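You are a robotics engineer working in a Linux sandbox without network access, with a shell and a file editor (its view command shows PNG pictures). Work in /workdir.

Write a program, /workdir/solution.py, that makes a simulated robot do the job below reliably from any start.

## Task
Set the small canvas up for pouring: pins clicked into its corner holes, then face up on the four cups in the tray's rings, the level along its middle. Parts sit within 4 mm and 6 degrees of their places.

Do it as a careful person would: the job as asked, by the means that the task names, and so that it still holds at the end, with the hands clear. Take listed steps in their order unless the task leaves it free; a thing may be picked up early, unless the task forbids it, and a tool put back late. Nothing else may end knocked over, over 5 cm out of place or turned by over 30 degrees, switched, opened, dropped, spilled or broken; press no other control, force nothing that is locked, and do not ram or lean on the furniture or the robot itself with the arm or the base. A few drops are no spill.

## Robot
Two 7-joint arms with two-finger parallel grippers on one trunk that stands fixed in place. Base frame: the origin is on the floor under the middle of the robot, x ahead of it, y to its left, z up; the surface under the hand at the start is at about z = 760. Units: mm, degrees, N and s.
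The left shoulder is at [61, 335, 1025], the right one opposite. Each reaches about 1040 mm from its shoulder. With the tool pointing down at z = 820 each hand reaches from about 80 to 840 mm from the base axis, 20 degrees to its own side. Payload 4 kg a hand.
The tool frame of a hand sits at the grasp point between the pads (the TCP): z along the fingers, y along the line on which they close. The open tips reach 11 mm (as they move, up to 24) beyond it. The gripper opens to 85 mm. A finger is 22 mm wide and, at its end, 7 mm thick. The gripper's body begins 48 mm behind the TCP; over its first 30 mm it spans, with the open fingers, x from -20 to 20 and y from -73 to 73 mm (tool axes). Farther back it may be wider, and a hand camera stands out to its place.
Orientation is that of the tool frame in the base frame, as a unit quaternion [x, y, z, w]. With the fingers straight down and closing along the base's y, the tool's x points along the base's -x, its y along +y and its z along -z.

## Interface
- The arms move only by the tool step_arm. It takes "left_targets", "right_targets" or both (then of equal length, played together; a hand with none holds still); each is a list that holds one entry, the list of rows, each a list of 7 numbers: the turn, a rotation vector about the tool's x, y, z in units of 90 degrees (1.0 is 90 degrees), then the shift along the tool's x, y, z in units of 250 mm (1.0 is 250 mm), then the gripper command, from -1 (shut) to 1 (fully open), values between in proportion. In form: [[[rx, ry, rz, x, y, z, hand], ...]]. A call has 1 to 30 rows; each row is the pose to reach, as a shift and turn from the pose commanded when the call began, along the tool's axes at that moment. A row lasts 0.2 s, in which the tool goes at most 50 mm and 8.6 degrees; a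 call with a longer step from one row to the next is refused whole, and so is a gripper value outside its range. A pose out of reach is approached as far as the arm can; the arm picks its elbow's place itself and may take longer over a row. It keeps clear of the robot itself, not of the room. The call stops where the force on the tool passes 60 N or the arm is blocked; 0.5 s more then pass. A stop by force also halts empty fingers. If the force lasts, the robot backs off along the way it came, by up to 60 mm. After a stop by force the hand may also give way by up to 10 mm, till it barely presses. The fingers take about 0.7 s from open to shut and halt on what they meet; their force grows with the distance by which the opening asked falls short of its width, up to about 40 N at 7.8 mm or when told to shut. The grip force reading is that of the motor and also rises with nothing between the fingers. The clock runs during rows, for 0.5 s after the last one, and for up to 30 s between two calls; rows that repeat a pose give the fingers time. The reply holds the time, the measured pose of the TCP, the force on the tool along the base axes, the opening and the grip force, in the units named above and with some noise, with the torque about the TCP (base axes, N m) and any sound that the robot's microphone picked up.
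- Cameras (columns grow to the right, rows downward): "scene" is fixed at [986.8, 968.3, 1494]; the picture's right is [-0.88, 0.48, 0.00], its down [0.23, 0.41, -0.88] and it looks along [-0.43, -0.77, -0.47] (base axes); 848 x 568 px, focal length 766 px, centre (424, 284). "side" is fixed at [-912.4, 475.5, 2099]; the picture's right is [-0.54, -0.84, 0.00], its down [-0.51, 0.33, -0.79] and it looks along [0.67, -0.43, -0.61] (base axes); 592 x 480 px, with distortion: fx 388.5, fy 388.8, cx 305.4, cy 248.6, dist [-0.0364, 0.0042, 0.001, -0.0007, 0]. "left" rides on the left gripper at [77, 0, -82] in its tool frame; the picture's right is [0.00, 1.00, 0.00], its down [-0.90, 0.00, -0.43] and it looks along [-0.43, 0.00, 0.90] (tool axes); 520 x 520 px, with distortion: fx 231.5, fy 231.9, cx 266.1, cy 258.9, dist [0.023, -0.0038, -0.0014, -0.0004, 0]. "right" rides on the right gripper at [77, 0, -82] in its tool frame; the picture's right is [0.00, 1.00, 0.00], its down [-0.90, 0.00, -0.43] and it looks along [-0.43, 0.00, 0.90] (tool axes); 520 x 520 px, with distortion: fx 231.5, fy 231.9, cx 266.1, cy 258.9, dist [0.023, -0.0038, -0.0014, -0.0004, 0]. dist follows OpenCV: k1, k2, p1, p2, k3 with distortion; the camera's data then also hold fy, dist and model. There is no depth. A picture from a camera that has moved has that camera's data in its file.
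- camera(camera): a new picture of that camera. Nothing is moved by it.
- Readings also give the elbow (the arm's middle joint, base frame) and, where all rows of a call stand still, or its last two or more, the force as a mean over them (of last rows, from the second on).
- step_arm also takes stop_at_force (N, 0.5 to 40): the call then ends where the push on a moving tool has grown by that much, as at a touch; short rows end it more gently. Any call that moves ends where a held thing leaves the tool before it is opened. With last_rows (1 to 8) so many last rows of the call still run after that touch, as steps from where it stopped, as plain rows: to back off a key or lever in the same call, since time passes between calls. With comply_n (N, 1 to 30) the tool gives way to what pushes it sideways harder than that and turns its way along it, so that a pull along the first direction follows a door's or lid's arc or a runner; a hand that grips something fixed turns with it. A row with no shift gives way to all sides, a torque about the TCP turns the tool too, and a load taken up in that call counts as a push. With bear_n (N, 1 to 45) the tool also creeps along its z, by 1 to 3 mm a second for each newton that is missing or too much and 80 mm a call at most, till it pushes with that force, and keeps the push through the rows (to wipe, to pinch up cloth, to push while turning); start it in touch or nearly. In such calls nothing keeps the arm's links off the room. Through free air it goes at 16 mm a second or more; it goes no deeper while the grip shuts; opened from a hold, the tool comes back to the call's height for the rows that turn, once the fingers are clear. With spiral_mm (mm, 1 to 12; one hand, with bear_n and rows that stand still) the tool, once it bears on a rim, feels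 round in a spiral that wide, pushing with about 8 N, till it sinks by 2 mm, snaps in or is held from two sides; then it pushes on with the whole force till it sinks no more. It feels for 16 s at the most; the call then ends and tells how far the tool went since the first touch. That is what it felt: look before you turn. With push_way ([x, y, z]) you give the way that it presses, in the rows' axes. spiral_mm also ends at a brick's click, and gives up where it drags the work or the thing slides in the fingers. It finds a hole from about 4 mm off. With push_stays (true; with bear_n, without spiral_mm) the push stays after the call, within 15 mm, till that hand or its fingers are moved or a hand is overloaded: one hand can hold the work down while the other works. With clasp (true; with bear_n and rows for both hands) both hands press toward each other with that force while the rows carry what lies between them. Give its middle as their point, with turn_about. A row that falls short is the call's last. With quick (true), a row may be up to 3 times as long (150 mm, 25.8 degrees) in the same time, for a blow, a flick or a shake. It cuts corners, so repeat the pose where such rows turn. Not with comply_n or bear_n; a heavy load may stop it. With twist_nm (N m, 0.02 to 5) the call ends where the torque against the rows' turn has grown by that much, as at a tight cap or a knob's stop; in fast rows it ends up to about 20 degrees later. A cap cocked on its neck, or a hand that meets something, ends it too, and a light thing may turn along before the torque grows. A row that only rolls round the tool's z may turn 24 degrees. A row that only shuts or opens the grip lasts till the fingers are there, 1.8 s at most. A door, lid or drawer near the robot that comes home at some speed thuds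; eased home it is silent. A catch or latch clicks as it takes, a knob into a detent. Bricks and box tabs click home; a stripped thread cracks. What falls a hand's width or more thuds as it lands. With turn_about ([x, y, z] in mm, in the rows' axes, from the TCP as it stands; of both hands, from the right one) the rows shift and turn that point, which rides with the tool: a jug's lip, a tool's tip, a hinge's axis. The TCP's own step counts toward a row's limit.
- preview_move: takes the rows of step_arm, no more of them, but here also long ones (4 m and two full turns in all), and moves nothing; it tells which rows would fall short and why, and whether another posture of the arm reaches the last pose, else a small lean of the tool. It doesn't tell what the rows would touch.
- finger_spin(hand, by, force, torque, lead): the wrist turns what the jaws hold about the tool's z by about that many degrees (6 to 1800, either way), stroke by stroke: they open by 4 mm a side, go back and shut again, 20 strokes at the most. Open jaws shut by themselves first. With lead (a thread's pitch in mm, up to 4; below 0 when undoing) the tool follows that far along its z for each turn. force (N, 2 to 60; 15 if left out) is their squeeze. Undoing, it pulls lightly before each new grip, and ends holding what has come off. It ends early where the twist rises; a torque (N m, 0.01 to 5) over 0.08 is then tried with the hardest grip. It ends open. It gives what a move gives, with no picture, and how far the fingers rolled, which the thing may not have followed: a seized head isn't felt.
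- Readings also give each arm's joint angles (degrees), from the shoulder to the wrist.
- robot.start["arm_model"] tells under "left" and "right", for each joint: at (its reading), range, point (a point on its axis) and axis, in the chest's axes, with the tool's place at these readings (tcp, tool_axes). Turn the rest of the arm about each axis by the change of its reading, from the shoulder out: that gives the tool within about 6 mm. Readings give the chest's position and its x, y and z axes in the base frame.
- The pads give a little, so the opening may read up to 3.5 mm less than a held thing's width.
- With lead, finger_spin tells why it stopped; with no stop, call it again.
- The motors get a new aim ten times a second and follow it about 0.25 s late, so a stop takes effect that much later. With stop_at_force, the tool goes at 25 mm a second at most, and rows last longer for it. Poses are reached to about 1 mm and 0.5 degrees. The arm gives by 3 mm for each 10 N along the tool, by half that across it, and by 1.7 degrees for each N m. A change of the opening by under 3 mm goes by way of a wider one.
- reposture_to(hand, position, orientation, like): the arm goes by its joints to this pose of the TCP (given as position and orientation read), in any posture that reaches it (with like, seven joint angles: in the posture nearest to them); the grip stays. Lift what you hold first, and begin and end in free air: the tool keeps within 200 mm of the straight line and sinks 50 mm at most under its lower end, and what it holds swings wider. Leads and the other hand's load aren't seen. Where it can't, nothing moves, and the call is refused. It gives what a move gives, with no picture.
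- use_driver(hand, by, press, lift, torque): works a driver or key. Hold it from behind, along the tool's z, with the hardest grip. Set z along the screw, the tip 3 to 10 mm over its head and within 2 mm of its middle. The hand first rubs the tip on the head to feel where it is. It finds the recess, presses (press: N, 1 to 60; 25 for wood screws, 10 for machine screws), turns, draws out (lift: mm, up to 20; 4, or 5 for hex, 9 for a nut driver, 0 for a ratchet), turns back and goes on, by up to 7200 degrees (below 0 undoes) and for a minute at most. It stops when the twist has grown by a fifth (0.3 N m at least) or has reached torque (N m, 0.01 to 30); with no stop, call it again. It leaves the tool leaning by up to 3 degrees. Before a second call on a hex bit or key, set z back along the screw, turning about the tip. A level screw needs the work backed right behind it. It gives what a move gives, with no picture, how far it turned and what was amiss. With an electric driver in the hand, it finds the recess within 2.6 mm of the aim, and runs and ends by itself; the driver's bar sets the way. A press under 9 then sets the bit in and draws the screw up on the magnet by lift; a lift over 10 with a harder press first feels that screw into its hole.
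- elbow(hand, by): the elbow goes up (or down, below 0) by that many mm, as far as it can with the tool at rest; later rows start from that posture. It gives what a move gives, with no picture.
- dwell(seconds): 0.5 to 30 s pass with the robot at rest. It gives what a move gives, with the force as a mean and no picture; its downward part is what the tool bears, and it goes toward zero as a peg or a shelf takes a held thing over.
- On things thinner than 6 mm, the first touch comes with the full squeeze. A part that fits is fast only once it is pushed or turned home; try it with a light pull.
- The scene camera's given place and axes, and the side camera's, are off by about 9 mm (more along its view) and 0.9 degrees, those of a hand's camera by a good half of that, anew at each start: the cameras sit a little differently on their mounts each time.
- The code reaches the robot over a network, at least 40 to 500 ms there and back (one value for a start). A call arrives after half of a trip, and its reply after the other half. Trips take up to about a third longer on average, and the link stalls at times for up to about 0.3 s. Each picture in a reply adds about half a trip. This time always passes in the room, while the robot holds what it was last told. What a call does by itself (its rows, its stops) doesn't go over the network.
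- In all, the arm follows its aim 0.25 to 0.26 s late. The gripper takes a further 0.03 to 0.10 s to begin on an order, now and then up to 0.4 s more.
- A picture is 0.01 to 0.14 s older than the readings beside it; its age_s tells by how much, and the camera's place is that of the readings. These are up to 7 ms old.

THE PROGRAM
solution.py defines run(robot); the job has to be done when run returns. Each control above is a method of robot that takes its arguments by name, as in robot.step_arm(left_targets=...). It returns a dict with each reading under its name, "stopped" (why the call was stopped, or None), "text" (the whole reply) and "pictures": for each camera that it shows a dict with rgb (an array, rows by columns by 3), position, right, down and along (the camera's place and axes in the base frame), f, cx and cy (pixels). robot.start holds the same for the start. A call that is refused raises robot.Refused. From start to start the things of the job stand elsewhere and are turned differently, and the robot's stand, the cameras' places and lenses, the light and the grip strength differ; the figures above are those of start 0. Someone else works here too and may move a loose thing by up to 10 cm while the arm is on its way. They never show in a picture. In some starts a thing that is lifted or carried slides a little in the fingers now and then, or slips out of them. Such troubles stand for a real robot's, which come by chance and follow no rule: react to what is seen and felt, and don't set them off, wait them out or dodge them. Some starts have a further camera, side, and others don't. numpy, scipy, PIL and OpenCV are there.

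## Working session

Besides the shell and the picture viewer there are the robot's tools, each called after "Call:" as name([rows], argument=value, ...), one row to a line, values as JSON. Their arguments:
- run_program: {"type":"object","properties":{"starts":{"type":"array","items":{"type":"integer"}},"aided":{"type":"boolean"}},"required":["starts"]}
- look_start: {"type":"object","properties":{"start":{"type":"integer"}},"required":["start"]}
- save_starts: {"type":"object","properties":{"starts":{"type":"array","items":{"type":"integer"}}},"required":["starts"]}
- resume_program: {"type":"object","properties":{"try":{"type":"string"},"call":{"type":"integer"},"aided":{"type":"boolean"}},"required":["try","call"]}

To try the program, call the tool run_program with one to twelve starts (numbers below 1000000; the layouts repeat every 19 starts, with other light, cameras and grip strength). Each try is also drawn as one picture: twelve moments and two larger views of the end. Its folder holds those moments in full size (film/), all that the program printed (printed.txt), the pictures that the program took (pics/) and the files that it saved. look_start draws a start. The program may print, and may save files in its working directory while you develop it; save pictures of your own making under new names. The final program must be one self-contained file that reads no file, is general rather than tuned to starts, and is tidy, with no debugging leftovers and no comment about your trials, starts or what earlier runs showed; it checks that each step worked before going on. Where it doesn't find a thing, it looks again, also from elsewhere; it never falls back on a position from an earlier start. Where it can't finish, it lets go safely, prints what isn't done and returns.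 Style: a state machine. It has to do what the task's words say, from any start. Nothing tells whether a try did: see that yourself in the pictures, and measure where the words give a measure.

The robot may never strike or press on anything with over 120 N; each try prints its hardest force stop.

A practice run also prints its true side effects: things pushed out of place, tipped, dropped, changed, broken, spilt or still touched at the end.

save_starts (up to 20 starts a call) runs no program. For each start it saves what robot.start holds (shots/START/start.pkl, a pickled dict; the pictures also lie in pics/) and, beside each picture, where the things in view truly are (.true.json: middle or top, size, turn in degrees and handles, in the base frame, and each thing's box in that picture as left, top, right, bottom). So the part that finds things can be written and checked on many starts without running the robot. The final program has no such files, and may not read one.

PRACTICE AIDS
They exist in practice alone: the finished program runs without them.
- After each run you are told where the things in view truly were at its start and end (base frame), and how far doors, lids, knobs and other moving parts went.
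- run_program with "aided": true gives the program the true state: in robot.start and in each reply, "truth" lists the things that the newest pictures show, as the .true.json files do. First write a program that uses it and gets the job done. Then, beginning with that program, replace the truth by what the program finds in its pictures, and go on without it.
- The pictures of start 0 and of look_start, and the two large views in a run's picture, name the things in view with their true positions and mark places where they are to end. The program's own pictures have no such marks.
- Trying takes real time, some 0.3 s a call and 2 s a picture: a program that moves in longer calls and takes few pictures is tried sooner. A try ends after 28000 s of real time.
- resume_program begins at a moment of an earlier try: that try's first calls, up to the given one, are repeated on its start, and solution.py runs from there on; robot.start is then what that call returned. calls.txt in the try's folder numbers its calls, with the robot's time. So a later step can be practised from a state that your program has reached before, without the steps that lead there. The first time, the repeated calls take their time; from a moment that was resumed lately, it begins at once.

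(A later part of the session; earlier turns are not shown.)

```bash
cd /workdir; python3 -c "
import pickle,json,glob
for s in range(19):
    d=pickle.load(open(f'shots/{s}/start.pkl','rb'))
    print('=====',s,d['left_position'],d['right_position'],d['left_orientation'],d['right_orientation'],d['chest position'],list(d['pictures']), d['pictures']['scene']['position'])
    seen={}
    for f in glob.glob(f'shots/{s}/pics/*.true.json'):
        for t in json.load(open(f))['things']:
            seen[(t['name'],tuple(t['centre']))]=t
    for k in sorted(seen):
        t=seen[k]; print('  ',t['name'],t['centre'],t['size'],t['yaw'],t['tilt'],t['foot_top_z'],{a:b for a,b in t.items() if a not in ('name','centre','size','yaw','tilt','foot_top_z','box')} or '')
"
```

```text
===== 0 [449.8, 95.1, 1054.0] [479.5, -403.9, 1009.3] [0.0, 1.0, 0.0, 0.0] [0.0, 1.0, 0.001, 0.0] [-0.1, 0.1, 1024.6] ['scene', 'right', 'left', 'side'] [ 986.8  968.3 1494. ]
   blue work board [635.0, -100.0, 764.0] [760.0, 330.0, 8.0] -90.0 0 [760.0, 768.0] 
   cork block [535.0, 160.0, 776.0] [190.0, 40.0, 16.0] -90.0 0 [768.0, 784.0] 
   drip tray [589.0, -98.0, 776.0] [280.0, 225.0, 16.0] 84.0 0 [768.0, 784.0] 
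   giant push pin [477.0, 84.0, 777.0] [18.0, 18.0, 38.0] -164.0 91 [767.0, 786.0] 
   giant push pin [490.0, 131.0, 777.0] [18.0, 18.0, 38.0] 60.0 91 [767.0, 786.0] 
   giant push pin [491.0, 247.0, 777.0] [18.0, 18.0, 38.0] -179.0 91 [767.0, 786.0] 
   giant push pin [568.0, 254.0, 777.0] [18.0, 18.0, 38.0] 70.0 91 [767.0, 786.0] 
   pocket level [490.0, -362.0, 783.0] [150.0, 18.0, 30.0] 114.0 0 [768.0, 798.0] 
   riser cup [584.0, -428.0, 793.0] [58.0, 58.0, 51.0] 99.0 0 [768.0, 819.0] 
   riser cup [622.0, -312.0, 793.0] [58.0, 58.0, 51.0] -63.0 0 [768.0, 819.0] 
   riser cup [784.0, -298.0, 793.0] [58.0, 58.0, 51.0] -71.0 0 [768.0, 819.0] 
   riser cup [797.0, -166.0, 793.0] [58.0, 58.0, 51.0] -78.0 0 [768.0, 819.0] 
   small canvas [695.0, 173.0, 777.0] [203.0, 152.0, 18.0] -90.0 0 [768.0, 786.0] 
===== 1 [542.5, 34.8, 1083.7] [425.9, -338.4, 1065.7] [0.0, 1.0, 0.0, 0.0] [0.001, 1.0, 0.0, 0.001] [0.1, -0.1, 1024.7] ['scene', 'right', 'left', 'side'] [-830.7  862.3 1627.1]
   blue work board [585.0, -100.0, 764.0] [760.0, 330.0, 8.0] -90.0 0 [760.0, 768.0] 
   cork block [485.0, 160.0, 776.0] [190.0, 40.0, 16.0] -90.0 0 [768.0, 784.0] 
   cream paint bottle [874.0, -97.0, 870.0] [44.0, 43.0, 122.0] -91.0 90 [848.0, 892.0] 
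   drip tray [620.0, -100.0, 776.0] [280.0, 225.0, 16.0] -90.0 0 [768.0, 784.0] 
   giant push pin [404.0, -59.0, 769.0] [18.0, 18.0, 38.0] -167.0 91 [758.0, 780.0] 
   giant push pin [410.0, 157.0, 771.0] [18.0, 18.0, 38.0] -75.0 70 [752.0, 789.0] 
   giant push pin [429.0, -59.0, 777.0] [18.0, 18.0, 38.0] 161.0 91 [767.0, 786.0] 
   giant push pin [434.0, 249.0, 777.0] [18.0, 18.0, 38.0] -112.0 91 [764.0, 790.0] 
   gold paint bottle [873.0, -53.0, 870.0] [44.0, 43.0, 122.0] -91.0 90 [848.0, 892.0] 
   pocket level [599.0, -424.0, 783.0] [150.0, 18.0, 30.0] 34.0 0 [768.0, 798.0] 
   riser cup [460.0, -202.0, 793.0] [58.0, 58.0, 51.0] 4.0 0 [768.0, 819.0] 
   riser cup [567.0, -297.0, 793.0] [58.0, 58.0, 51.0] 16.0 0 [768.0, 819.0] 
   riser cup [711.0, -291.0, 793.0] [58.0, 58.0, 51.0] 96.0 0 [768.0, 819.0] 
   riser cup [740.0, -469.0, 792.0] [58.0, 58.0, 51.0] 103.0 14 [757.0, 826.0] 
   small canvas [645.0, 173.0, 777.0] [203.0, 152.0, 18.0] -90.0 0 [768.0, 786.0] 
   teal paint bottle [874.0, -8.0, 870.0] [44.0, 43.0, 122.0] -91.0 90 [848.0, 892.0] 
===== 2 [513.2, 178.5, 1010.4] [484.2, -247.2, 1032.4] [0.0, 1.0, 0.0, 0.0] [0.001, 1.0, 0.0, 0.0] [0.1, 0.1, 1024.9] ['scene', 'right', 'left', 'side'] [-244.1 1066.8 1232.7]
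   blue work board [535.0, 0.0, 764.0] [760.0, 330.0, 8.0] -90.0 0 [760.0, 768.0] 
   cork block [435.0, 260.0, 776.0] [190.0, 40.0, 16.0] -90.0 0 [768.0, 784.0] 
   cream paint bottle [824.0, 3.0, 870.0] [44.0, 43.0, 122.0] -91.0 90 [848.0, 892.0] 
   drip tray [570.0, 0.0, 776.0] [280.0, 225.0, 16.0] -90.0 0 [768.0, 784.0] 
   giant push pin [355.0, 207.0, 771.0] [18.0, 18.0, 38.0] -121.0 70 [754.0, 787.0] 
   giant push pin [396.0, 28.0, 777.0] [18.0, 18.0, 38.0] -108.0 91 [766.0, 788.0] 
   giant push pin [400.0, 114.0, 777.0] [18.0, 18.0, 38.0] -147.0 91 [766.0, 788.0] 
   giant push pin [405.0, 405.0, 769.0] [18.0, 18.0, 38.0] -109.0 91 [756.0, 782.0] 
   gold paint bottle [823.0, 47.0, 870.0] [44.0, 43.0, 122.0] -91.0 90 [848.0, 892.0] 
   pocket level [433.0, -301.0, 783.0] [150.0, 18.0, 30.0] -82.0 0 [768.0, 798.0] 
   riser cup [560.0, -219.0, 793.0] [58.0, 58.0, 51.0] -177.0 0 [768.0, 819.0] 
   riser cup [575.0, -308.0, 793.0] [58.0, 58.0, 51.0] 93.0 0 [768.0, 819.0] 
   riser cup [588.0, -405.0, 790.0] [58.0, 58.0, 51.0] -9.0 9 [759.0, 820.0] 
   riser cup [693.0, -300.0, 793.0] [58.0, 58.0, 51.0] 80.0 0 [768.0, 819.0] 
   small canvas [629.0, 285.0, 777.0] [203.0, 152.0, 18.0] -82.0 0 [768.0, 786.0] 
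   teal paint bottle [824.0, 92.0, 870.0] [44.0, 43.0, 122.0] -91.0 90 [848.0, 892.0] 
===== 3 [523.5, 145.6, 1011.5] [489.6, -235.8, 1065.1] [0.0, 1.0, 0.0, 0.0] [0.001, 1.0, 0.0, 0.001] [0.2, -0.0, 1024.9] ['scene', 'right', 'left', 'side'] [-505.1  844.7 1597.3]
   blue work board [585.0, 50.0, 764.0] [760.0, 330.0, 8.0] -90.0 0 [760.0, 768.0] 
   cork block [485.0, 310.0, 776.0] [190.0, 40.0, 16.0] -90.0 0 [768.0, 784.0] 
   cream paint bottle [874.0, 53.0, 870.0] [44.0, 43.0, 122.0] -91.0 90 [848.0, 892.0] 
   drip tray [620.0, 50.0, 776.0] [280.0, 225.0, 16.0] -90.0 0 [768.0, 784.0] 
   giant push pin [419.0, 472.0, 769.0] [18.0, 18.0, 38.0] 49.0 91 [757.0, 781.0] 
   giant push pin [450.0, 277.0, 777.0] [18.0, 18.0, 38.0] -1.0 91 [766.0, 788.0] 
   giant push pin [461.0, -33.0, 777.0] [18.0, 18.0, 38.0] -30.0 91 [766.0, 788.0] 
   giant push pin [535.0, 332.0, 777.0] [18.0, 18.0, 38.0] -126.0 91 [766.0, 788.0] 
   gold paint bottle [873.0, 97.0, 870.0] [44.0, 43.0, 122.0] -91.0 90 [848.0, 892.0] 
   pocket level [386.0, -33.0, 769.0] [150.0, 18.0, 30.0] -103.0 90 [760.0, 778.0] 
   riser cup [527.0, -166.0, 793.0] [58.0, 58.0, 51.0] -142.0 0 [768.0, 819.0] 
   riser cup [544.0, -350.0, 790.0] [58.0, 58.0, 51.0] -96.0 10 [759.0, 821.0] 
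   riser cup [696.0, -156.0, 793.0] [58.0, 58.0, 51.0] -133.0 0 [768.0, 819.0] 
   riser cup [729.0, -341.0, 791.0] [58.0, 58.0, 51.0] -52.0 12 [758.0, 824.0] 
   small canvas [670.0, 326.0, 777.0] [203.0, 152.0, 18.0] 93.0 0 [768.0, 786.0] 
   teal paint bottle [874.0, 142.0, 870.0] [44.0, 43.0, 122.0] -91.0 90 [848.0, 892.0] 
===== 4 [450.9, 90.5, 1045.6] [460.3, -289.5, 1026.7] [0.0, 1.0, 0.0, 0.0] [0.001, 1.0, 0.0, 0.001] [0.1, -0.1, 1024.8] ['scene', 'right', 'left', 'side'] [1549.9 1084.4 1833.5]
   blue work board [635.0, 0.0, 764.0] [760.0, 330.0, 8.0] -90.0 0 [760.0, 768.0] 
   cork block [535.0, 260.0, 776.0] [190.0, 40.0, 16.0] -90.0 0 [768.0, 784.0] 
   drip tray [670.0, 0.0, 776.0] [280.0, 225.0, 16.0] -90.0 0 [768.0, 784.0] 
   giant push pin [484.0, 328.0, 777.0] [18.0, 18.0, 38.0] 4.0 91 [766.0, 788.0] 
   giant push pin [489.0, 57.0, 777.0] [18.0, 18.0, 38.0] -103.0 91 [766.0, 788.0] 
   giant push pin [501.0, 156.0, 777.0] [18.0, 18.0, 38.0] -171.0 91 [766.0, 788.0] 
   giant push pin [585.0, 175.0, 777.0] [18.0, 18.0, 38.0] 153.0 91 [766.0, 788.0] 
   pocket level [457.0, -179.0, 775.0] [150.0, 18.0, 30.0] -93.0 0 [760.0, 790.0] 
   riser cup [566.0, -351.0, 793.0] [58.0, 58.0, 51.0] 151.0 0 [768.0, 819.0] 
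   riser cup [604.0, -195.0, 793.0] [58.0, 58.0, 51.0] -106.0 0 [768.0, 819.0] 
   riser cup [744.0, -353.0, 793.0] [58.0, 58.0, 51.0] -177.0 0 [768.0, 819.0] 
   riser cup [779.0, -208.0, 793.0] [58.0, 58.0, 51.0] 95.0 0 [768.0, 819.0] 
   small canvas [727.0, 310.0, 777.0] [203.0, 152.0, 18.0] 84.0 0 [768.0, 786.0] 
===== 5 [442.1, 126.6, 1106.4] [424.5, -177.0, 1065.6] [0.0, 1.0, 0.0, 0.0] [0.0, 1.0, 0.001, 0.001] [0.1, 0.1, 1024.8] ['scene', 'right', 'left', 'side'] [-474.1  860.3 1463.7]
   blue work board [635.0, 50.0, 764.0] [760.0, 330.0, 8.0] -90.0 0 [760.0, 768.0] 
   cork block [535.0, 310.0, 776.0] [190.0, 40.0, 16.0] -90.0 0 [768.0, 784.0] 
   drip tray [670.0, 50.0, 776.0] [280.0, 225.0, 16.0] -90.0 0 [768.0, 784.0] 
   giant push pin [461.0, 221.0, 771.0] [18.0, 18.0, 38.0] -132.0 70 [752.0, 789.0] 
   giant push pin [466.0, 182.0, 773.0] [18.0, 18.0, 38.0] -90.0 79 [757.0, 789.0] 
   giant push pin [516.0, 414.0, 777.0] [18.0, 18.0, 38.0] -71.0 91 [766.0, 788.0] 
   giant push pin [638.0, 214.0, 777.0] [18.0, 18.0, 38.0] 46.0 91 [766.0, 788.0] 
   pocket level [507.0, -288.0, 783.0] [150.0, 18.0, 30.0] -170.0 0 [768.0, 798.0] 
   riser cup [452.0, 1.0, 790.0] [58.0, 58.0, 51.0] 37.0 11 [757.0, 823.0] 
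   riser cup [640.0, -212.0, 793.0] [58.0, 58.0, 51.0] -5.0 0 [768.0, 819.0] 
   riser cup [730.0, -271.0, 793.0] [58.0, 58.0, 51.0] -116.0 0 [768.0, 819.0] 
   riser cup [756.0, -145.0, 793.0] [58.0, 58.0, 51.0] -23.0 0 [768.0, 819.0] 
   small canvas [704.0, 358.0, 777.0] [203.0, 152.0, 18.0] 12.0 0 [768.0, 786.0] 
===== 6 [436.2, 145.7, 1071.9] [408.1, -211.7, 1095.9] [0.0, 1.0, 0.0, 0.0] [0.0, 1.0, 0.0, 0.0] [-0.1, 0.0, 1024.7] ['scene', 'right', 'left', 'side'] [ 765.4 1101.9 1478.8]
   blue work board [570.0, -2.0, 764.0] [760.0, 330.0, 8.0] -90.0 0 [760.0, 768.0] 
   cork block [472.0, 258.0, 776.0] [190.0, 40.0, 16.0] -90.0 0 [768.0, 784.0] 
   drip tray [605.0, -3.0, 776.0] [280.0, 225.0, 16.0] -90.0 0 [768.0, 784.0] 
   giant push pin [399.0, 175.0, 771.0] [18.0, 18.0, 38.0] 73.0 67 [755.0, 787.0] 
   giant push pin [419.0, 85.0, 777.0] [18.0, 18.0, 38.0] -45.0 91 [766.0, 788.0] 
   giant push pin [457.0, 379.0, 774.0] [18.0, 18.0, 38.0] -176.0 111 [756.0, 793.0] 
   giant push pin [510.0, 207.0, 777.0] [18.0, 18.0, 38.0] -170.0 91 [766.0, 788.0] 
   pocket level [420.0, -147.0, 783.0] [150.0, 18.0, 30.0] -84.0 0 [768.0, 798.0] 
   riser cup [444.0, -1.0, 793.0] [58.0, 58.0, 51.0] 98.0 0 [768.0, 819.0] 
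   riser cup [488.0, -323.0, 793.0] [58.0, 58.0, 51.0] -28.0 0 [768.0, 819.0] 
   riser cup [663.0, -216.0, 793.0] [58.0, 58.0, 51.0] 113.0 0 [768.0, 819.0] 
   riser cup [680.0, -420.0, 785.0] [58.0, 58.0, 51.0] -58.0 0 [760.0, 811.0] 
   small canvas [682.0, 238.0, 777.0] [203.0, 152.0, 18.0] -5.0 0 [768.0, 786.0] 
===== 7 [448.8, 100.5, 1030.5] [413.3, -201.6, 1085.5] [0.0, 1.0, 0.0, 0.0] [0.0, 1.0, 0.0, 0.0] [-0.0, -0.0, 1024.8] ['scene', 'right', 'left', 'side'] [ 1895.7 -1660.8  1674.3]
   blue work board [635.0, 0.0, 764.0] [760.0, 330.0, 8.0] -90.0 0 [760.0, 768.0] 
   cork block [535.0, 260.0, 776.0] [190.0, 40.0, 16.0] -90.0 0 [768.0, 784.0] 
   drip tray [670.0, 0.0, 776.0] [280.0, 225.0, 16.0] -90.0 0 [768.0, 784.0] 
   giant push pin [484.0, 151.0, 777.0] [18.0, 18.0, 38.0] -43.0 91 [767.0, 786.0] 
   giant push pin [490.0, 42.0, 777.0] [18.0, 18.0, 38.0] 11.0 91 [767.0, 786.0] 
   giant push pin [521.0, -49.0, 777.0] [18.0, 18.0, 38.0] -3.0 91 [767.0, 786.0] 
   giant push pin [590.0, 407.0, 769.0] [18.0, 18.0, 38.0] 151.0 91 [758.0, 780.0] 
   pocket level [504.0, -252.0, 783.0] [150.0, 18.0, 30.0] -34.0 0 [768.0, 798.0] 
   riser cup [631.0, -358.0, 793.0] [58.0, 58.0, 51.0] -152.0 0 [768.0, 819.0] 
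   riser cup [647.0, -228.0, 793.0] [58.0, 58.0, 51.0] -136.0 0 [768.0, 819.0] 
   riser cup [740.0, -310.0, 793.0] [58.0, 58.0, 51.0] 120.0 0 [768.0, 819.0] 
   riser cup [778.0, -200.0, 793.0] [58.0, 58.0, 51.0] -135.0 0 [768.0, 819.0] 
   small canvas [695.0, 273.0, 777.0] [203.0, 152.0, 18.0] -90.0 0 [768.0, 786.0] 
===== 8 [438.0, 139.5, 1081.5] [448.6, -307.0, 1046.9] [0.0, 1.0, 0.0, 0.0] [0.001, 1.0, 0.0, 0.0] [0.0, -0.1, 1024.7] ['scene', 'right', 'left', 'side'] [-951.  1006.5 1292.9]
   blue work board [585.0, 0.0, 764.0] [760.0, 330.0, 8.0] -90.0 0 [760.0, 768.0] 
   cork block [485.0, 260.0, 776.0] [190.0, 40.0, 16.0] -90.0 0 [768.0, 784.0] 
   drip tray [635.0, 8.0, 776.0] [280.0, 225.0, 16.0] -89.0 0 [768.0, 784.0] 
   giant push pin [406.0, 231.0, 771.0] [18.0, 18.0, 38.0] 88.0 70 [752.0, 789.0] 
   giant push pin [409.0, -5.0, 769.0] [18.0, 18.0, 38.0] -177.0 91 [756.0, 782.0] 
   giant push pin [409.0, 107.0, 769.0] [18.0, 18.0, 38.0] 5.0 91 [757.0, 781.0] 
   giant push pin [537.0, 329.0, 777.0] [18.0, 18.0, 38.0] -172.0 91 [766.0, 788.0] 
   pocket level [497.0, -354.0, 783.0] [150.0, 18.0, 30.0] 93.0 0 [768.0, 798.0] 
   riser cup [408.0, -266.0, 791.0] [58.0, 58.0, 51.0] 118.0 13 [758.0, 825.0] 
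   riser cup [460.0, 24.0, 793.0] [58.0, 58.0, 51.0] -92.0 0 [768.0, 819.0] 
   riser cup [681.0, -229.0, 793.0] [58.0, 58.0, 51.0] -120.0 0 [768.0, 819.0] 
   riser cup [686.0, -346.0, 793.0] [58.0, 58.0, 51.0] 60.0 0 [768.0, 819.0] 
   small canvas [645.0, 273.0, 777.0] [203.0, 152.0, 18.0] -90.0 0 [768.0, 786.0] 
===== 9 [452.5, 81.0, 1067.8] [414.4, -199.5, 1094.8] [0.0, 1.0, 0.0, 0.0] [0.0, 1.0, 0.0, 0.0] [0.0, -0.0, 1024.8] ['scene', 'right', 'left', 'side'] [1472.8 1085.4 1823.7]
   blue work board [585.0, 0.0, 764.0] [760.0, 330.0, 8.0] -90.0 0 [760.0, 768.0] 
   cork block [485.0, 260.0, 776.0] [190.0, 40.0, 16.0] -90.0 0 [768.0, 784.0] 
   drip tray [620.0, 0.0, 776.0] [280.0, 225.0, 16.0] -90.0 0 [768.0, 784.0] 
   giant push pin [400.0, 162.0, 769.0] [18.0, 18.0, 38.0] 19.0 91 [758.0, 780.0] 
   giant push pin [403.0, 313.0, 769.0] [18.0, 18.0, 38.0] 159.0 91 [758.0, 780.0] 
   giant push pin [404.0, 59.0, 779.0] [18.0, 18.0, 38.0] -97.0 180 [760.0, 798.0] 
   giant push pin [480.0, 95.0, 777.0] [18.0, 18.0, 38.0] 65.0 91 [767.0, 786.0] 
   pocket level [432.0, -85.0, 783.0] [150.0, 18.0, 30.0] 94.0 0 [768.0, 798.0] 
   riser cup [571.0, -283.0, 793.0] [58.0, 58.0, 51.0] 51.0 0 [768.0, 819.0] 
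   riser cup [589.0, -374.0, 793.0] [58.0, 58.0, 51.0] 174.0 0 [768.0, 819.0] 
   riser cup [690.0, -310.0, 793.0] [58.0, 58.0, 51.0] 120.0 0 [768.0, 819.0] 
   riser cup [690.0, -215.0, 793.0] [58.0, 58.0, 51.0] 50.0 0 [768.0, 819.0] 
   small canvas [642.0, 292.0, 777.0] [203.0, 152.0, 18.0] -14.0 0 [768.0, 786.0] 
===== 10 [541.6, 45.1, 1111.2] [445.3, -441.4, 1073.9] [0.0, 1.0, 0.0, 0.0] [0.0, 1.0, -0.001, 0.001] [0.0, 0.1, 1024.8] ['scene', 'right', 'left', 'side'] [-882.5  911.8 1540.9]
   blue work board [575.0, -83.0, 764.0] [760.0, 330.0, 8.0] -89.0 0 [760.0, 768.0] 
   cork block [473.0, 176.0, 776.0] [190.0, 40.0, 16.0] -89.0 0 [768.0, 784.0] 
   cream paint bottle [874.0, -97.0, 870.0] [44.0, 43.0, 122.0] -91.0 90 [848.0, 892.0] 
   drip tray [610.0, -82.0, 776.0] [280.0, 225.0, 16.0] -89.0 0 [768.0, 784.0] 
   giant push pin [420.0, -104.0, 777.0] [18.0, 18.0, 38.0] -7.0 91 [767.0, 786.0] 
   giant push pin [426.0, -35.0, 777.0] [18.0, 18.0, 38.0] 67.0 91 [767.0, 786.0] 
   giant push pin [516.0, 188.0, 777.0] [18.0, 18.0, 38.0] 25.0 91 [767.0, 786.0] 
   giant push pin [523.0, 105.0, 777.0] [18.0, 18.0, 38.0] -88.0 91 [766.0, 788.0] 
   gold paint bottle [873.0, -52.0, 870.0] [44.0, 43.0, 122.0] -91.0 90 [848.0, 892.0] 
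   pocket level [467.0, -412.0, 783.0] [150.0, 18.0, 30.0] 97.0 0 [768.0, 798.0] 
   riser cup [443.0, -174.0, 793.0] [58.0, 58.0, 51.0] 45.0 0 [768.0, 819.0] 
   riser cup [589.0, -486.0, 790.0] [58.0, 58.0, 51.0] -79.0 9 [759.0, 821.0] 
   riser cup [684.0, -392.0, 793.0] [58.0, 58.0, 51.0] 121.0 0 [768.0, 819.0] 
   riser cup [704.0, -290.0, 793.0] [58.0, 58.0, 51.0] -180.0 0 [768.0, 819.0] 
   small canvas [674.0, 241.0, 777.0] [203.0, 152.0, 18.0] -3.0 0 [768.0, 786.0] 
   teal paint bottle [874.0, -8.0, 870.0] [44.0, 43.0, 122.0] -91.0 90 [848.0, 892.0] 
===== 11 [453.8, 74.3, 1054.8] [437.8, -418.1, 1019.9] [0.0, 1.0, 0.0, 0.0] [0.0, 1.0, 0.0, 0.0] [0.1, -0.1, 1024.9] ['scene', 'right', 'left', 'side'] [-1042.8   711.9  1666.5]
   blue work board [587.0, -85.0, 764.0] [760.0, 330.0, 8.0] -91.0 0 [760.0, 768.0] 
   cork block [493.0, 177.0, 776.0] [190.0, 40.0, 16.0] -91.0 0 [768.0, 784.0] 
   drip tray [622.0, -86.0, 776.0] [280.0, 225.0, 16.0] -91.0 0 [768.0, 784.0] 
   giant push pin [435.0, -34.0, 777.0] [18.0, 18.0, 38.0] 54.0 91 [767.0, 786.0] 
   giant push pin [462.0, 242.0, 777.0] [18.0, 18.0, 38.0] -29.0 91 [767.0, 786.0] 
   giant push pin [475.0, 48.0, 777.0] [18.0, 18.0, 38.0] -11.0 91 [767.0, 786.0] 
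   giant push pin [536.0, 262.0, 777.0] [18.0, 18.0, 38.0] -32.0 91 [767.0, 786.0] 
   pocket level [506.0, -377.0, 783.0] [150.0, 18.0, 30.0] -176.0 0 [768.0, 798.0] 
   riser cup [429.0, -134.0, 793.0] [58.0, 58.0, 51.0] 111.0 0 [768.0, 819.0] 
   riser cup [530.0, -268.0, 793.0] [58.0, 58.0, 51.0] -6.0 0 [768.0, 819.0] 
   riser cup [649.0, -386.0, 793.0] [58.0, 58.0, 51.0] -13.0 0 [768.0, 819.0] 
   riser cup [674.0, -489.0, 790.0] [58.0, 58.0, 51.0] -85.0 10 [759.0, 821.0] 
   small canvas [654.0, 186.0, 777.0] [203.0, 152.0, 18.0] -91.0 0 [768.0, 786.0] 
===== 12 [530.0, 120.1, 1011.4] [515.6, -357.1, 1028.8] [0.0, 1.0, 0.0, 0.0] [0.0, 1.0, 0.0, 0.001] [-0.0, 0.2, 1024.9] ['scene', 'right', 'left', 'side'] [-168.5 1067.5 1229.6]
   blue work board [635.0, 0.0, 764.0] [760.0, 330.0, 8.0] -90.0 0 [760.0, 768.0] 
   cork block [535.0, 260.0, 776.0] [190.0, 40.0, 16.0] -90.0 0 [768.0, 784.0] 
   drip tray [670.0, 0.0, 776.0] [280.0, 225.0, 16.0] -90.0 0 [768.0, 784.0] 
   giant push pin [433.0, 279.0, 769.0] [18.0, 18.0, 38.0] 144.0 91 [756.0, 782.0] 
   giant push pin [481.0, 192.0, 777.0] [18.0, 18.0, 38.0] 26.0 91 [767.0, 786.0] 
   giant push pin [483.0, 124.0, 777.0] [18.0, 18.0, 38.0] -89.0 91 [764.0, 790.0] 
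   giant push pin [575.0, 241.0, 777.0] [18.0, 18.0, 38.0] -24.0 91 [767.0, 786.0] 
   gold paint bottle [923.0, 47.0, 870.0] [44.0, 43.0, 122.0] -91.0 90 [848.0, 892.0] 
   paint cup [810.0, -575.0, 816.0] [90.0, 90.0, 112.0] -70.0 0 [760.0, 872.0] 
   pocket level [526.0, -178.0, 783.0] [150.0, 18.0, 30.0] -170.0 0 [768.0, 798.0] 
   riser cup [625.0, -404.0, 790.0] [58.0, 58.0, 51.0] 111.0 9 [759.0, 821.0] 
   riser cup [661.0, -267.0, 793.0] [58.0, 58.0, 51.0] 67.0 0 [768.0, 819.0] 
   riser cup [784.0, -332.0, 793.0] [58.0, 58.0, 51.0] 11.0 0 [768.0, 819.0] 
   riser cup [808.0, -215.0, 792.0] [58.0, 58.0, 51.0] -95.0 15 [759.0, 825.0] 
   small canvas [714.0, 239.0, 777.0] [203.0, 152.0, 18.0] -1.0 0 [768.0, 786.0] 
   teal paint bottle [924.0, 92.0, 870.0] [44.0, 43.0, 122.0] -91.0 90 [848.0, 892.0] 
===== 13 [536.6, 86.1, 1008.0] [467.8, -417.3, 1053.3] [0.0, 1.0, 0.0, 0.0] [0.0, 1.0, 0.0, 0.0] [-0.1, 0.2, 1024.8] ['scene', 'right', 'left', 'side'] [-975.6  808.9 1334.2]
   blue work board [635.0, -100.0, 764.0] [760.0, 330.0, 8.0] -90.0 0 [760.0, 768.0] 
   cork block [535.0, 160.0, 776.0] [190.0, 40.0, 16.0] -90.0 0 [768.0, 784.0] 
   cream paint bottle [924.0, -97.0, 870.0] [44.0, 43.0, 122.0] -91.0 90 [848.0, 892.0] 
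   drip tray [670.0, -100.0, 776.0] [280.0, 225.0, 16.0] -90.0 0 [768.0, 784.0] 
   giant push pin [442.0, -24.0, 769.0] [18.0, 18.0, 38.0] -21.0 91 [756.0, 782.0] 
   giant push pin [466.0, 95.0, 773.0] [18.0, 18.0, 38.0] -67.0 79 [757.0, 789.0] 
   giant push pin [499.0, -51.0, 777.0] [18.0, 18.0, 38.0] 117.0 91 [767.0, 786.0] 
   giant push pin [567.0, 235.0, 777.0] [18.0, 18.0, 38.0] 162.0 91 [767.0, 786.0] 
   gold paint bottle [923.0, -52.0, 870.0] [44.0, 43.0, 122.0] -91.0 90 [848.0, 892.0] 
   pocket level [478.0, -221.0, 783.0] [150.0, 18.0, 30.0] 84.0 0 [768.0, 798.0] 
   riser cup [474.0, -343.0, 793.0] [58.0, 58.0, 51.0] -99.0 0 [768.0, 819.0] 
   riser cup [624.0, -501.0, 790.0] [58.0, 58.0, 51.0] 137.0 10 [758.0, 822.0] 
   riser cup [728.0, -474.0, 793.0] [58.0, 58.0, 51.0] 91.0 0 [768.0, 819.0] 
   riser cup [795.0, -297.0, 793.0] [58.0, 58.0, 51.0] 18.0 0 [768.0, 819.0] 
   small canvas [720.0, 193.0, 777.0] [203.0, 152.0, 18.0] -123.0 0 [768.0, 786.0] 
   teal paint bottle [924.0, -8.0, 870.0] [44.0, 43.0, 122.0] -91.0 90 [848.0, 892.0] 
===== 14 [443.4, 121.4, 1064.6] [465.8, -280.4, 1018.8] [0.001, 1.0, -0.001, 0.0] [0.001, 1.0, 0.0, 0.001] [0.0, 0.0, 1024.8] ['scene', 'right', 'left', 'side'] [-885.1  774.2 1801.8]
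   blue work board [635.0, -50.0, 764.0] [760.0, 330.0, 8.0] -90.0 0 [760.0, 768.0] 
   cork block [535.0, 210.0, 776.0] [190.0, 40.0, 16.0] -90.0 0 [768.0, 784.0] 
   drip tray [670.0, -50.0, 776.0] [280.0, 225.0, 16.0] -90.0 0 [768.0, 784.0] 
   giant push pin [489.0, 48.0, 777.0] [18.0, 18.0, 38.0] 88.0 91 [767.0, 786.0] 
   giant push pin [490.0, 124.0, 777.0] [18.0, 18.0, 38.0] 91.0 91 [766.0, 788.0] 
   giant push pin [495.0, 249.0, 777.0] [18.0, 18.0, 38.0] 155.0 91 [767.0, 786.0] 
   giant push pin [577.0, 261.0, 777.0] [18.0, 18.0, 38.0] -33.0 91 [767.0, 786.0] 
   pocket level [485.0, -321.0, 783.0] [150.0, 18.0, 30.0] -107.0 0 [768.0, 798.0] 
   riser cup [475.0, -173.0, 793.0] [58.0, 58.0, 51.0] -30.0 0 [768.0, 819.0] 
   riser cup [606.0, -446.0, 791.0] [58.0, 58.0, 51.0] 34.0 11 [758.0, 824.0] 
   riser cup [740.0, -265.0, 793.0] [58.0, 58.0, 51.0] 50.0 0 [768.0, 819.0] 
   riser cup [747.0, -441.0, 792.0] [58.0, 58.0, 51.0] 87.0 13 [760.0, 824.0] 
   small canvas [718.0, 250.0, 777.0] [203.0, 152.0, 18.0] 118.0 0 [768.0, 786.0] 
===== 15 [538.0, 77.5, 1024.6] [498.1, -423.3, 1089.0] [0.0, 1.0, 0.0, 0.0] [0.0, 1.0, 0.0, 0.001] [0.1, 0.1, 1025.1] ['scene', 'right', 'left', 'side'] [-1018.3   784.1  1526.8]
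   blue work board [635.0, -50.0, 764.0] [760.0, 330.0, 8.0] -90.0 0 [760.0, 768.0] 
   cork block [535.0, 210.0, 776.0] [190.0, 40.0, 16.0] -90.0 0 [768.0, 784.0] 
   cream paint bottle [924.0, -47.0, 870.0] [44.0, 43.0, 122.0] -91.0 90 [848.0, 892.0] 
   drip tray [670.0, -50.0, 776.0] [280.0, 225.0, 16.0] -90.0 0 [768.0, 784.0] 
   giant push pin [457.0, -71.0, 769.0] [18.0, 18.0, 38.0] -166.0 91 [756.0, 782.0] 
   giant push pin [479.0, 176.0, 777.0] [18.0, 18.0, 38.0] 139.0 91 [767.0, 786.0] 
   giant push pin [492.0, 18.0, 777.0] [18.0, 18.0, 38.0] -65.0 91 [767.0, 786.0] 
   giant push pin [522.0, -133.0, 777.0] [18.0, 18.0, 38.0] 177.0 91 [767.0, 786.0] 
   gold paint bottle [923.0, -3.0, 870.0] [44.0, 43.0, 122.0] -91.0 90 [848.0, 892.0] 
   pocket level [535.0, -310.0, 783.0] [150.0, 18.0, 30.0] -86.0 0 [768.0, 798.0] 
   riser cup [449.0, -249.0, 790.0] [58.0, 58.0, 51.0] 27.0 11 [757.0, 822.0] 
   riser cup [606.0, -304.0, 793.0] [58.0, 58.0, 51.0] 49.0 0 [768.0, 819.0] 
   riser cup [714.0, -362.0, 793.0] [58.0, 58.0, 51.0] 65.0 0 [768.0, 819.0] 
   riser cup [776.0, -251.0, 793.0] [58.0, 58.0, 51.0] -153.0 0 [768.0, 819.0] 
   small canvas [719.0, 223.0, 777.0] [203.0, 152.0, 18.0] -165.0 0 [768.0, 786.0] 
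   teal paint bottle [924.0, 42.0, 870.0] [44.0, 43.0, 122.0] -91.0 90 [848.0, 892.0] 
===== 16 [444.5, 117.7, 1037.8] [470.0, -273.1, 1053.4] [0.0, 1.0, 0.0, 0.0] [0.001, 1.0, 0.0, 0.0] [-0.0, 0.1, 1024.6] ['scene', 'right', 'left', 'side'] [  99.2 1156.4 1241.9]
   blue work board [585.0, 0.0, 764.0] [760.0, 330.0, 8.0] -90.0 0 [760.0, 768.0] 
   cork block [485.0, 260.0, 776.0] [190.0, 40.0, 16.0] -90.0 0 [768.0, 784.0] 
   drip tray [620.0, 0.0, 776.0] [280.0, 225.0, 16.0] -90.0 0 [768.0, 784.0] 
   giant push pin [444.0, 327.0, 777.0] [18.0, 18.0, 38.0] 79.0 91 [766.0, 788.0] 
   giant push pin [445.0, 61.0, 777.0] [18.0, 18.0, 38.0] -9.0 91 [766.0, 788.0] 
   giant push pin [521.0, 314.0, 777.0] [18.0, 18.0, 38.0] -162.0 91 [766.0, 788.0] 
   giant push pin [550.0, 436.0, 769.0] [18.0, 18.0, 38.0] -17.0 91 [756.0, 782.0] 
   pocket level [532.0, -217.0, 783.0] [150.0, 18.0, 30.0] -51.0 0 [768.0, 798.0] 
   riser cup [406.0, -289.0, 791.0] [58.0, 58.0, 51.0] 50.0 12 [757.0, 825.0] 
   riser cup [538.0, -389.0, 792.0] [58.0, 58.0, 51.0] 2.0 14 [760.0, 824.0] 
   riser cup [628.0, -376.0, 793.0] [58.0, 58.0, 51.0] -164.0 0 [768.0, 819.0] 
   riser cup [722.0, -364.0, 793.0] [58.0, 58.0, 51.0] 175.0 0 [768.0, 819.0] 
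   small canvas [645.0, 273.0, 777.0] [203.0, 152.0, 18.0] -90.0 0 [768.0, 786.0] 
===== 17 [491.9, 230.7, 1040.6] [498.5, -216.4, 1005.9] [0.0, 1.0, 0.0, 0.0] [0.0, 1.0, 0.0, 0.0] [0.1, -0.1, 1024.8] ['scene', 'right', 'left', 'side'] [-617.8  921.6 1320.8]
   blue work board [581.0, 93.0, 764.0] [760.0, 330.0, 8.0] -91.0 0 [760.0, 768.0] 
   cork block [487.0, 355.0, 776.0] [190.0, 40.0, 16.0] -91.0 0 [768.0, 784.0] 
   drip tray [616.0, 92.0, 776.0] [280.0, 225.0, 16.0] -91.0 0 [768.0, 784.0] 
   giant push pin [420.0, 322.0, 775.0] [18.0, 18.0, 38.0] -66.0 111 [756.0, 793.0] 
   giant push pin [442.0, 518.0, 769.0] [18.0, 18.0, 38.0] 44.0 91 [756.0, 782.0] 
   giant push pin [443.0, 244.0, 777.0] [18.0, 18.0, 38.0] -28.0 91 [767.0, 786.0] 
   giant push pin [552.0, 311.0, 777.0] [18.0, 18.0, 38.0] -169.0 91 [767.0, 786.0] 
   paint cup [760.0, -475.0, 816.0] [90.0, 90.0, 112.0] -70.0 0 [760.0, 872.0] 
   pocket level [435.0, 53.0, 783.0] [150.0, 18.0, 30.0] -123.0 0 [768.0, 798.0] 
   riser cup [521.0, -162.0, 793.0] [58.0, 58.0, 51.0] -151.0 0 [768.0, 819.0] 
   riser cup [535.0, -308.0, 790.0] [58.0, 58.0, 51.0] -180.0 10 [760.0, 820.0] 
   riser cup [632.0, -319.0, 785.0] [58.0, 58.0, 51.0] 167.0 0 [760.0, 811.0] 
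   riser cup [703.0, -230.0, 793.0] [58.0, 58.0, 51.0] -112.0 0 [768.0, 819.0] 
   small canvas [696.0, 343.0, 777.0] [203.0, 152.0, 18.0] 178.0 0 [768.0, 786.0] 
   stand cup [837.0, -325.0, 786.0] [58.0, 56.0, 51.0] -10.0 180 [760.0, 811.0] 
   teal paint bottle [874.0, 192.0, 870.0] [44.0, 43.0, 122.0] -91.0 90 [848.0, 892.0] 
===== 18 [433.0, 155.4, 1077.4] [405.1, -218.5, 1108.9] [0.0, 1.0, 0.0, 0.0] [0.0, 1.0, 0.0, 0.001] [0.1, 0.1, 1024.8] ['scene', 'right', 'left', 'side'] [-108.7 1115.9 1239. ]
   blue work board [685.0, 50.0, 764.0] [760.0, 330.0, 8.0] -90.0 0 [760.0, 768.0] 
   cork block [585.0, 310.0, 776.0] [190.0, 40.0, 16.0] -90.0 0 [768.0, 784.0] 
   drip tray [720.0, 50.0, 776.0] [280.0, 225.0, 16.0] -90.0 0 [768.0, 784.0] 
   giant push pin [509.0, 228.0, 769.0] [18.0, 18.0, 38.0] -172.0 91 [756.0, 782.0] 
   giant push pin [542.0, 331.0, 777.0] [18.0, 18.0, 38.0] -66.0 91 [766.0, 788.0] 
   giant push pin [570.0, 426.0, 777.0] [18.0, 18.0, 38.0] 100.0 91 [766.0, 788.0] 
   giant push pin [585.0, 184.0, 777.0] [18.0, 18.0, 38.0] 106.0 91 [766.0, 788.0] 
   pocket level [523.0, -157.0, 783.0] [150.0, 18.0, 30.0] -107.0 0 [768.0, 798.0] 
   riser cup [534.0, 56.0, 793.0] [58.0, 58.0, 51.0] -62.0 0 [768.0, 819.0] 
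   riser cup [730.0, -296.0, 793.0] [58.0, 58.0, 51.0] 119.0 0 [768.0, 819.0] 
   riser cup [744.0, -163.0, 793.0] [58.0, 58.0, 51.0] -75.0 0 [768.0, 819.0] 
   riser cup [849.0, -154.0, 793.0] [58.0, 58.0, 51.0] 89.0 0 [768.0, 819.0] 
   small canvas [778.0, 349.0, 777.0] [203.0, 152.0, 18.0] -101.0 0 [768.0, 786.0] 
```

```bash
cd /workdir; mkdir -p v; python3 -c "
from PIL import Image
for c,(w,h),n,per in [('scene',(848,568),2,6),('left',(520,520),3,9),('right',(520,520),3,9)]:
    for k in range(0,19,per):
        ss=list(range(k,min(19,k+per)))
        im=Image.new('RGB',(w*n,h*((len(ss)+n-1)//n)))
        for i,s in enumerate(ss):
            im.paste(Image.open(f'shots/{s}/pics/000_{c}.png'),((i%n)*w,(i//n)*h))
        im.save(f'v/{c}_{k}.png')
"; ls v
```

```text
left_0.png
left_18.png
left_9.png
right_0.png
right_18.png
right_9.png
scene_0.png
scene_12.png
scene_18.png
scene_6.png
```

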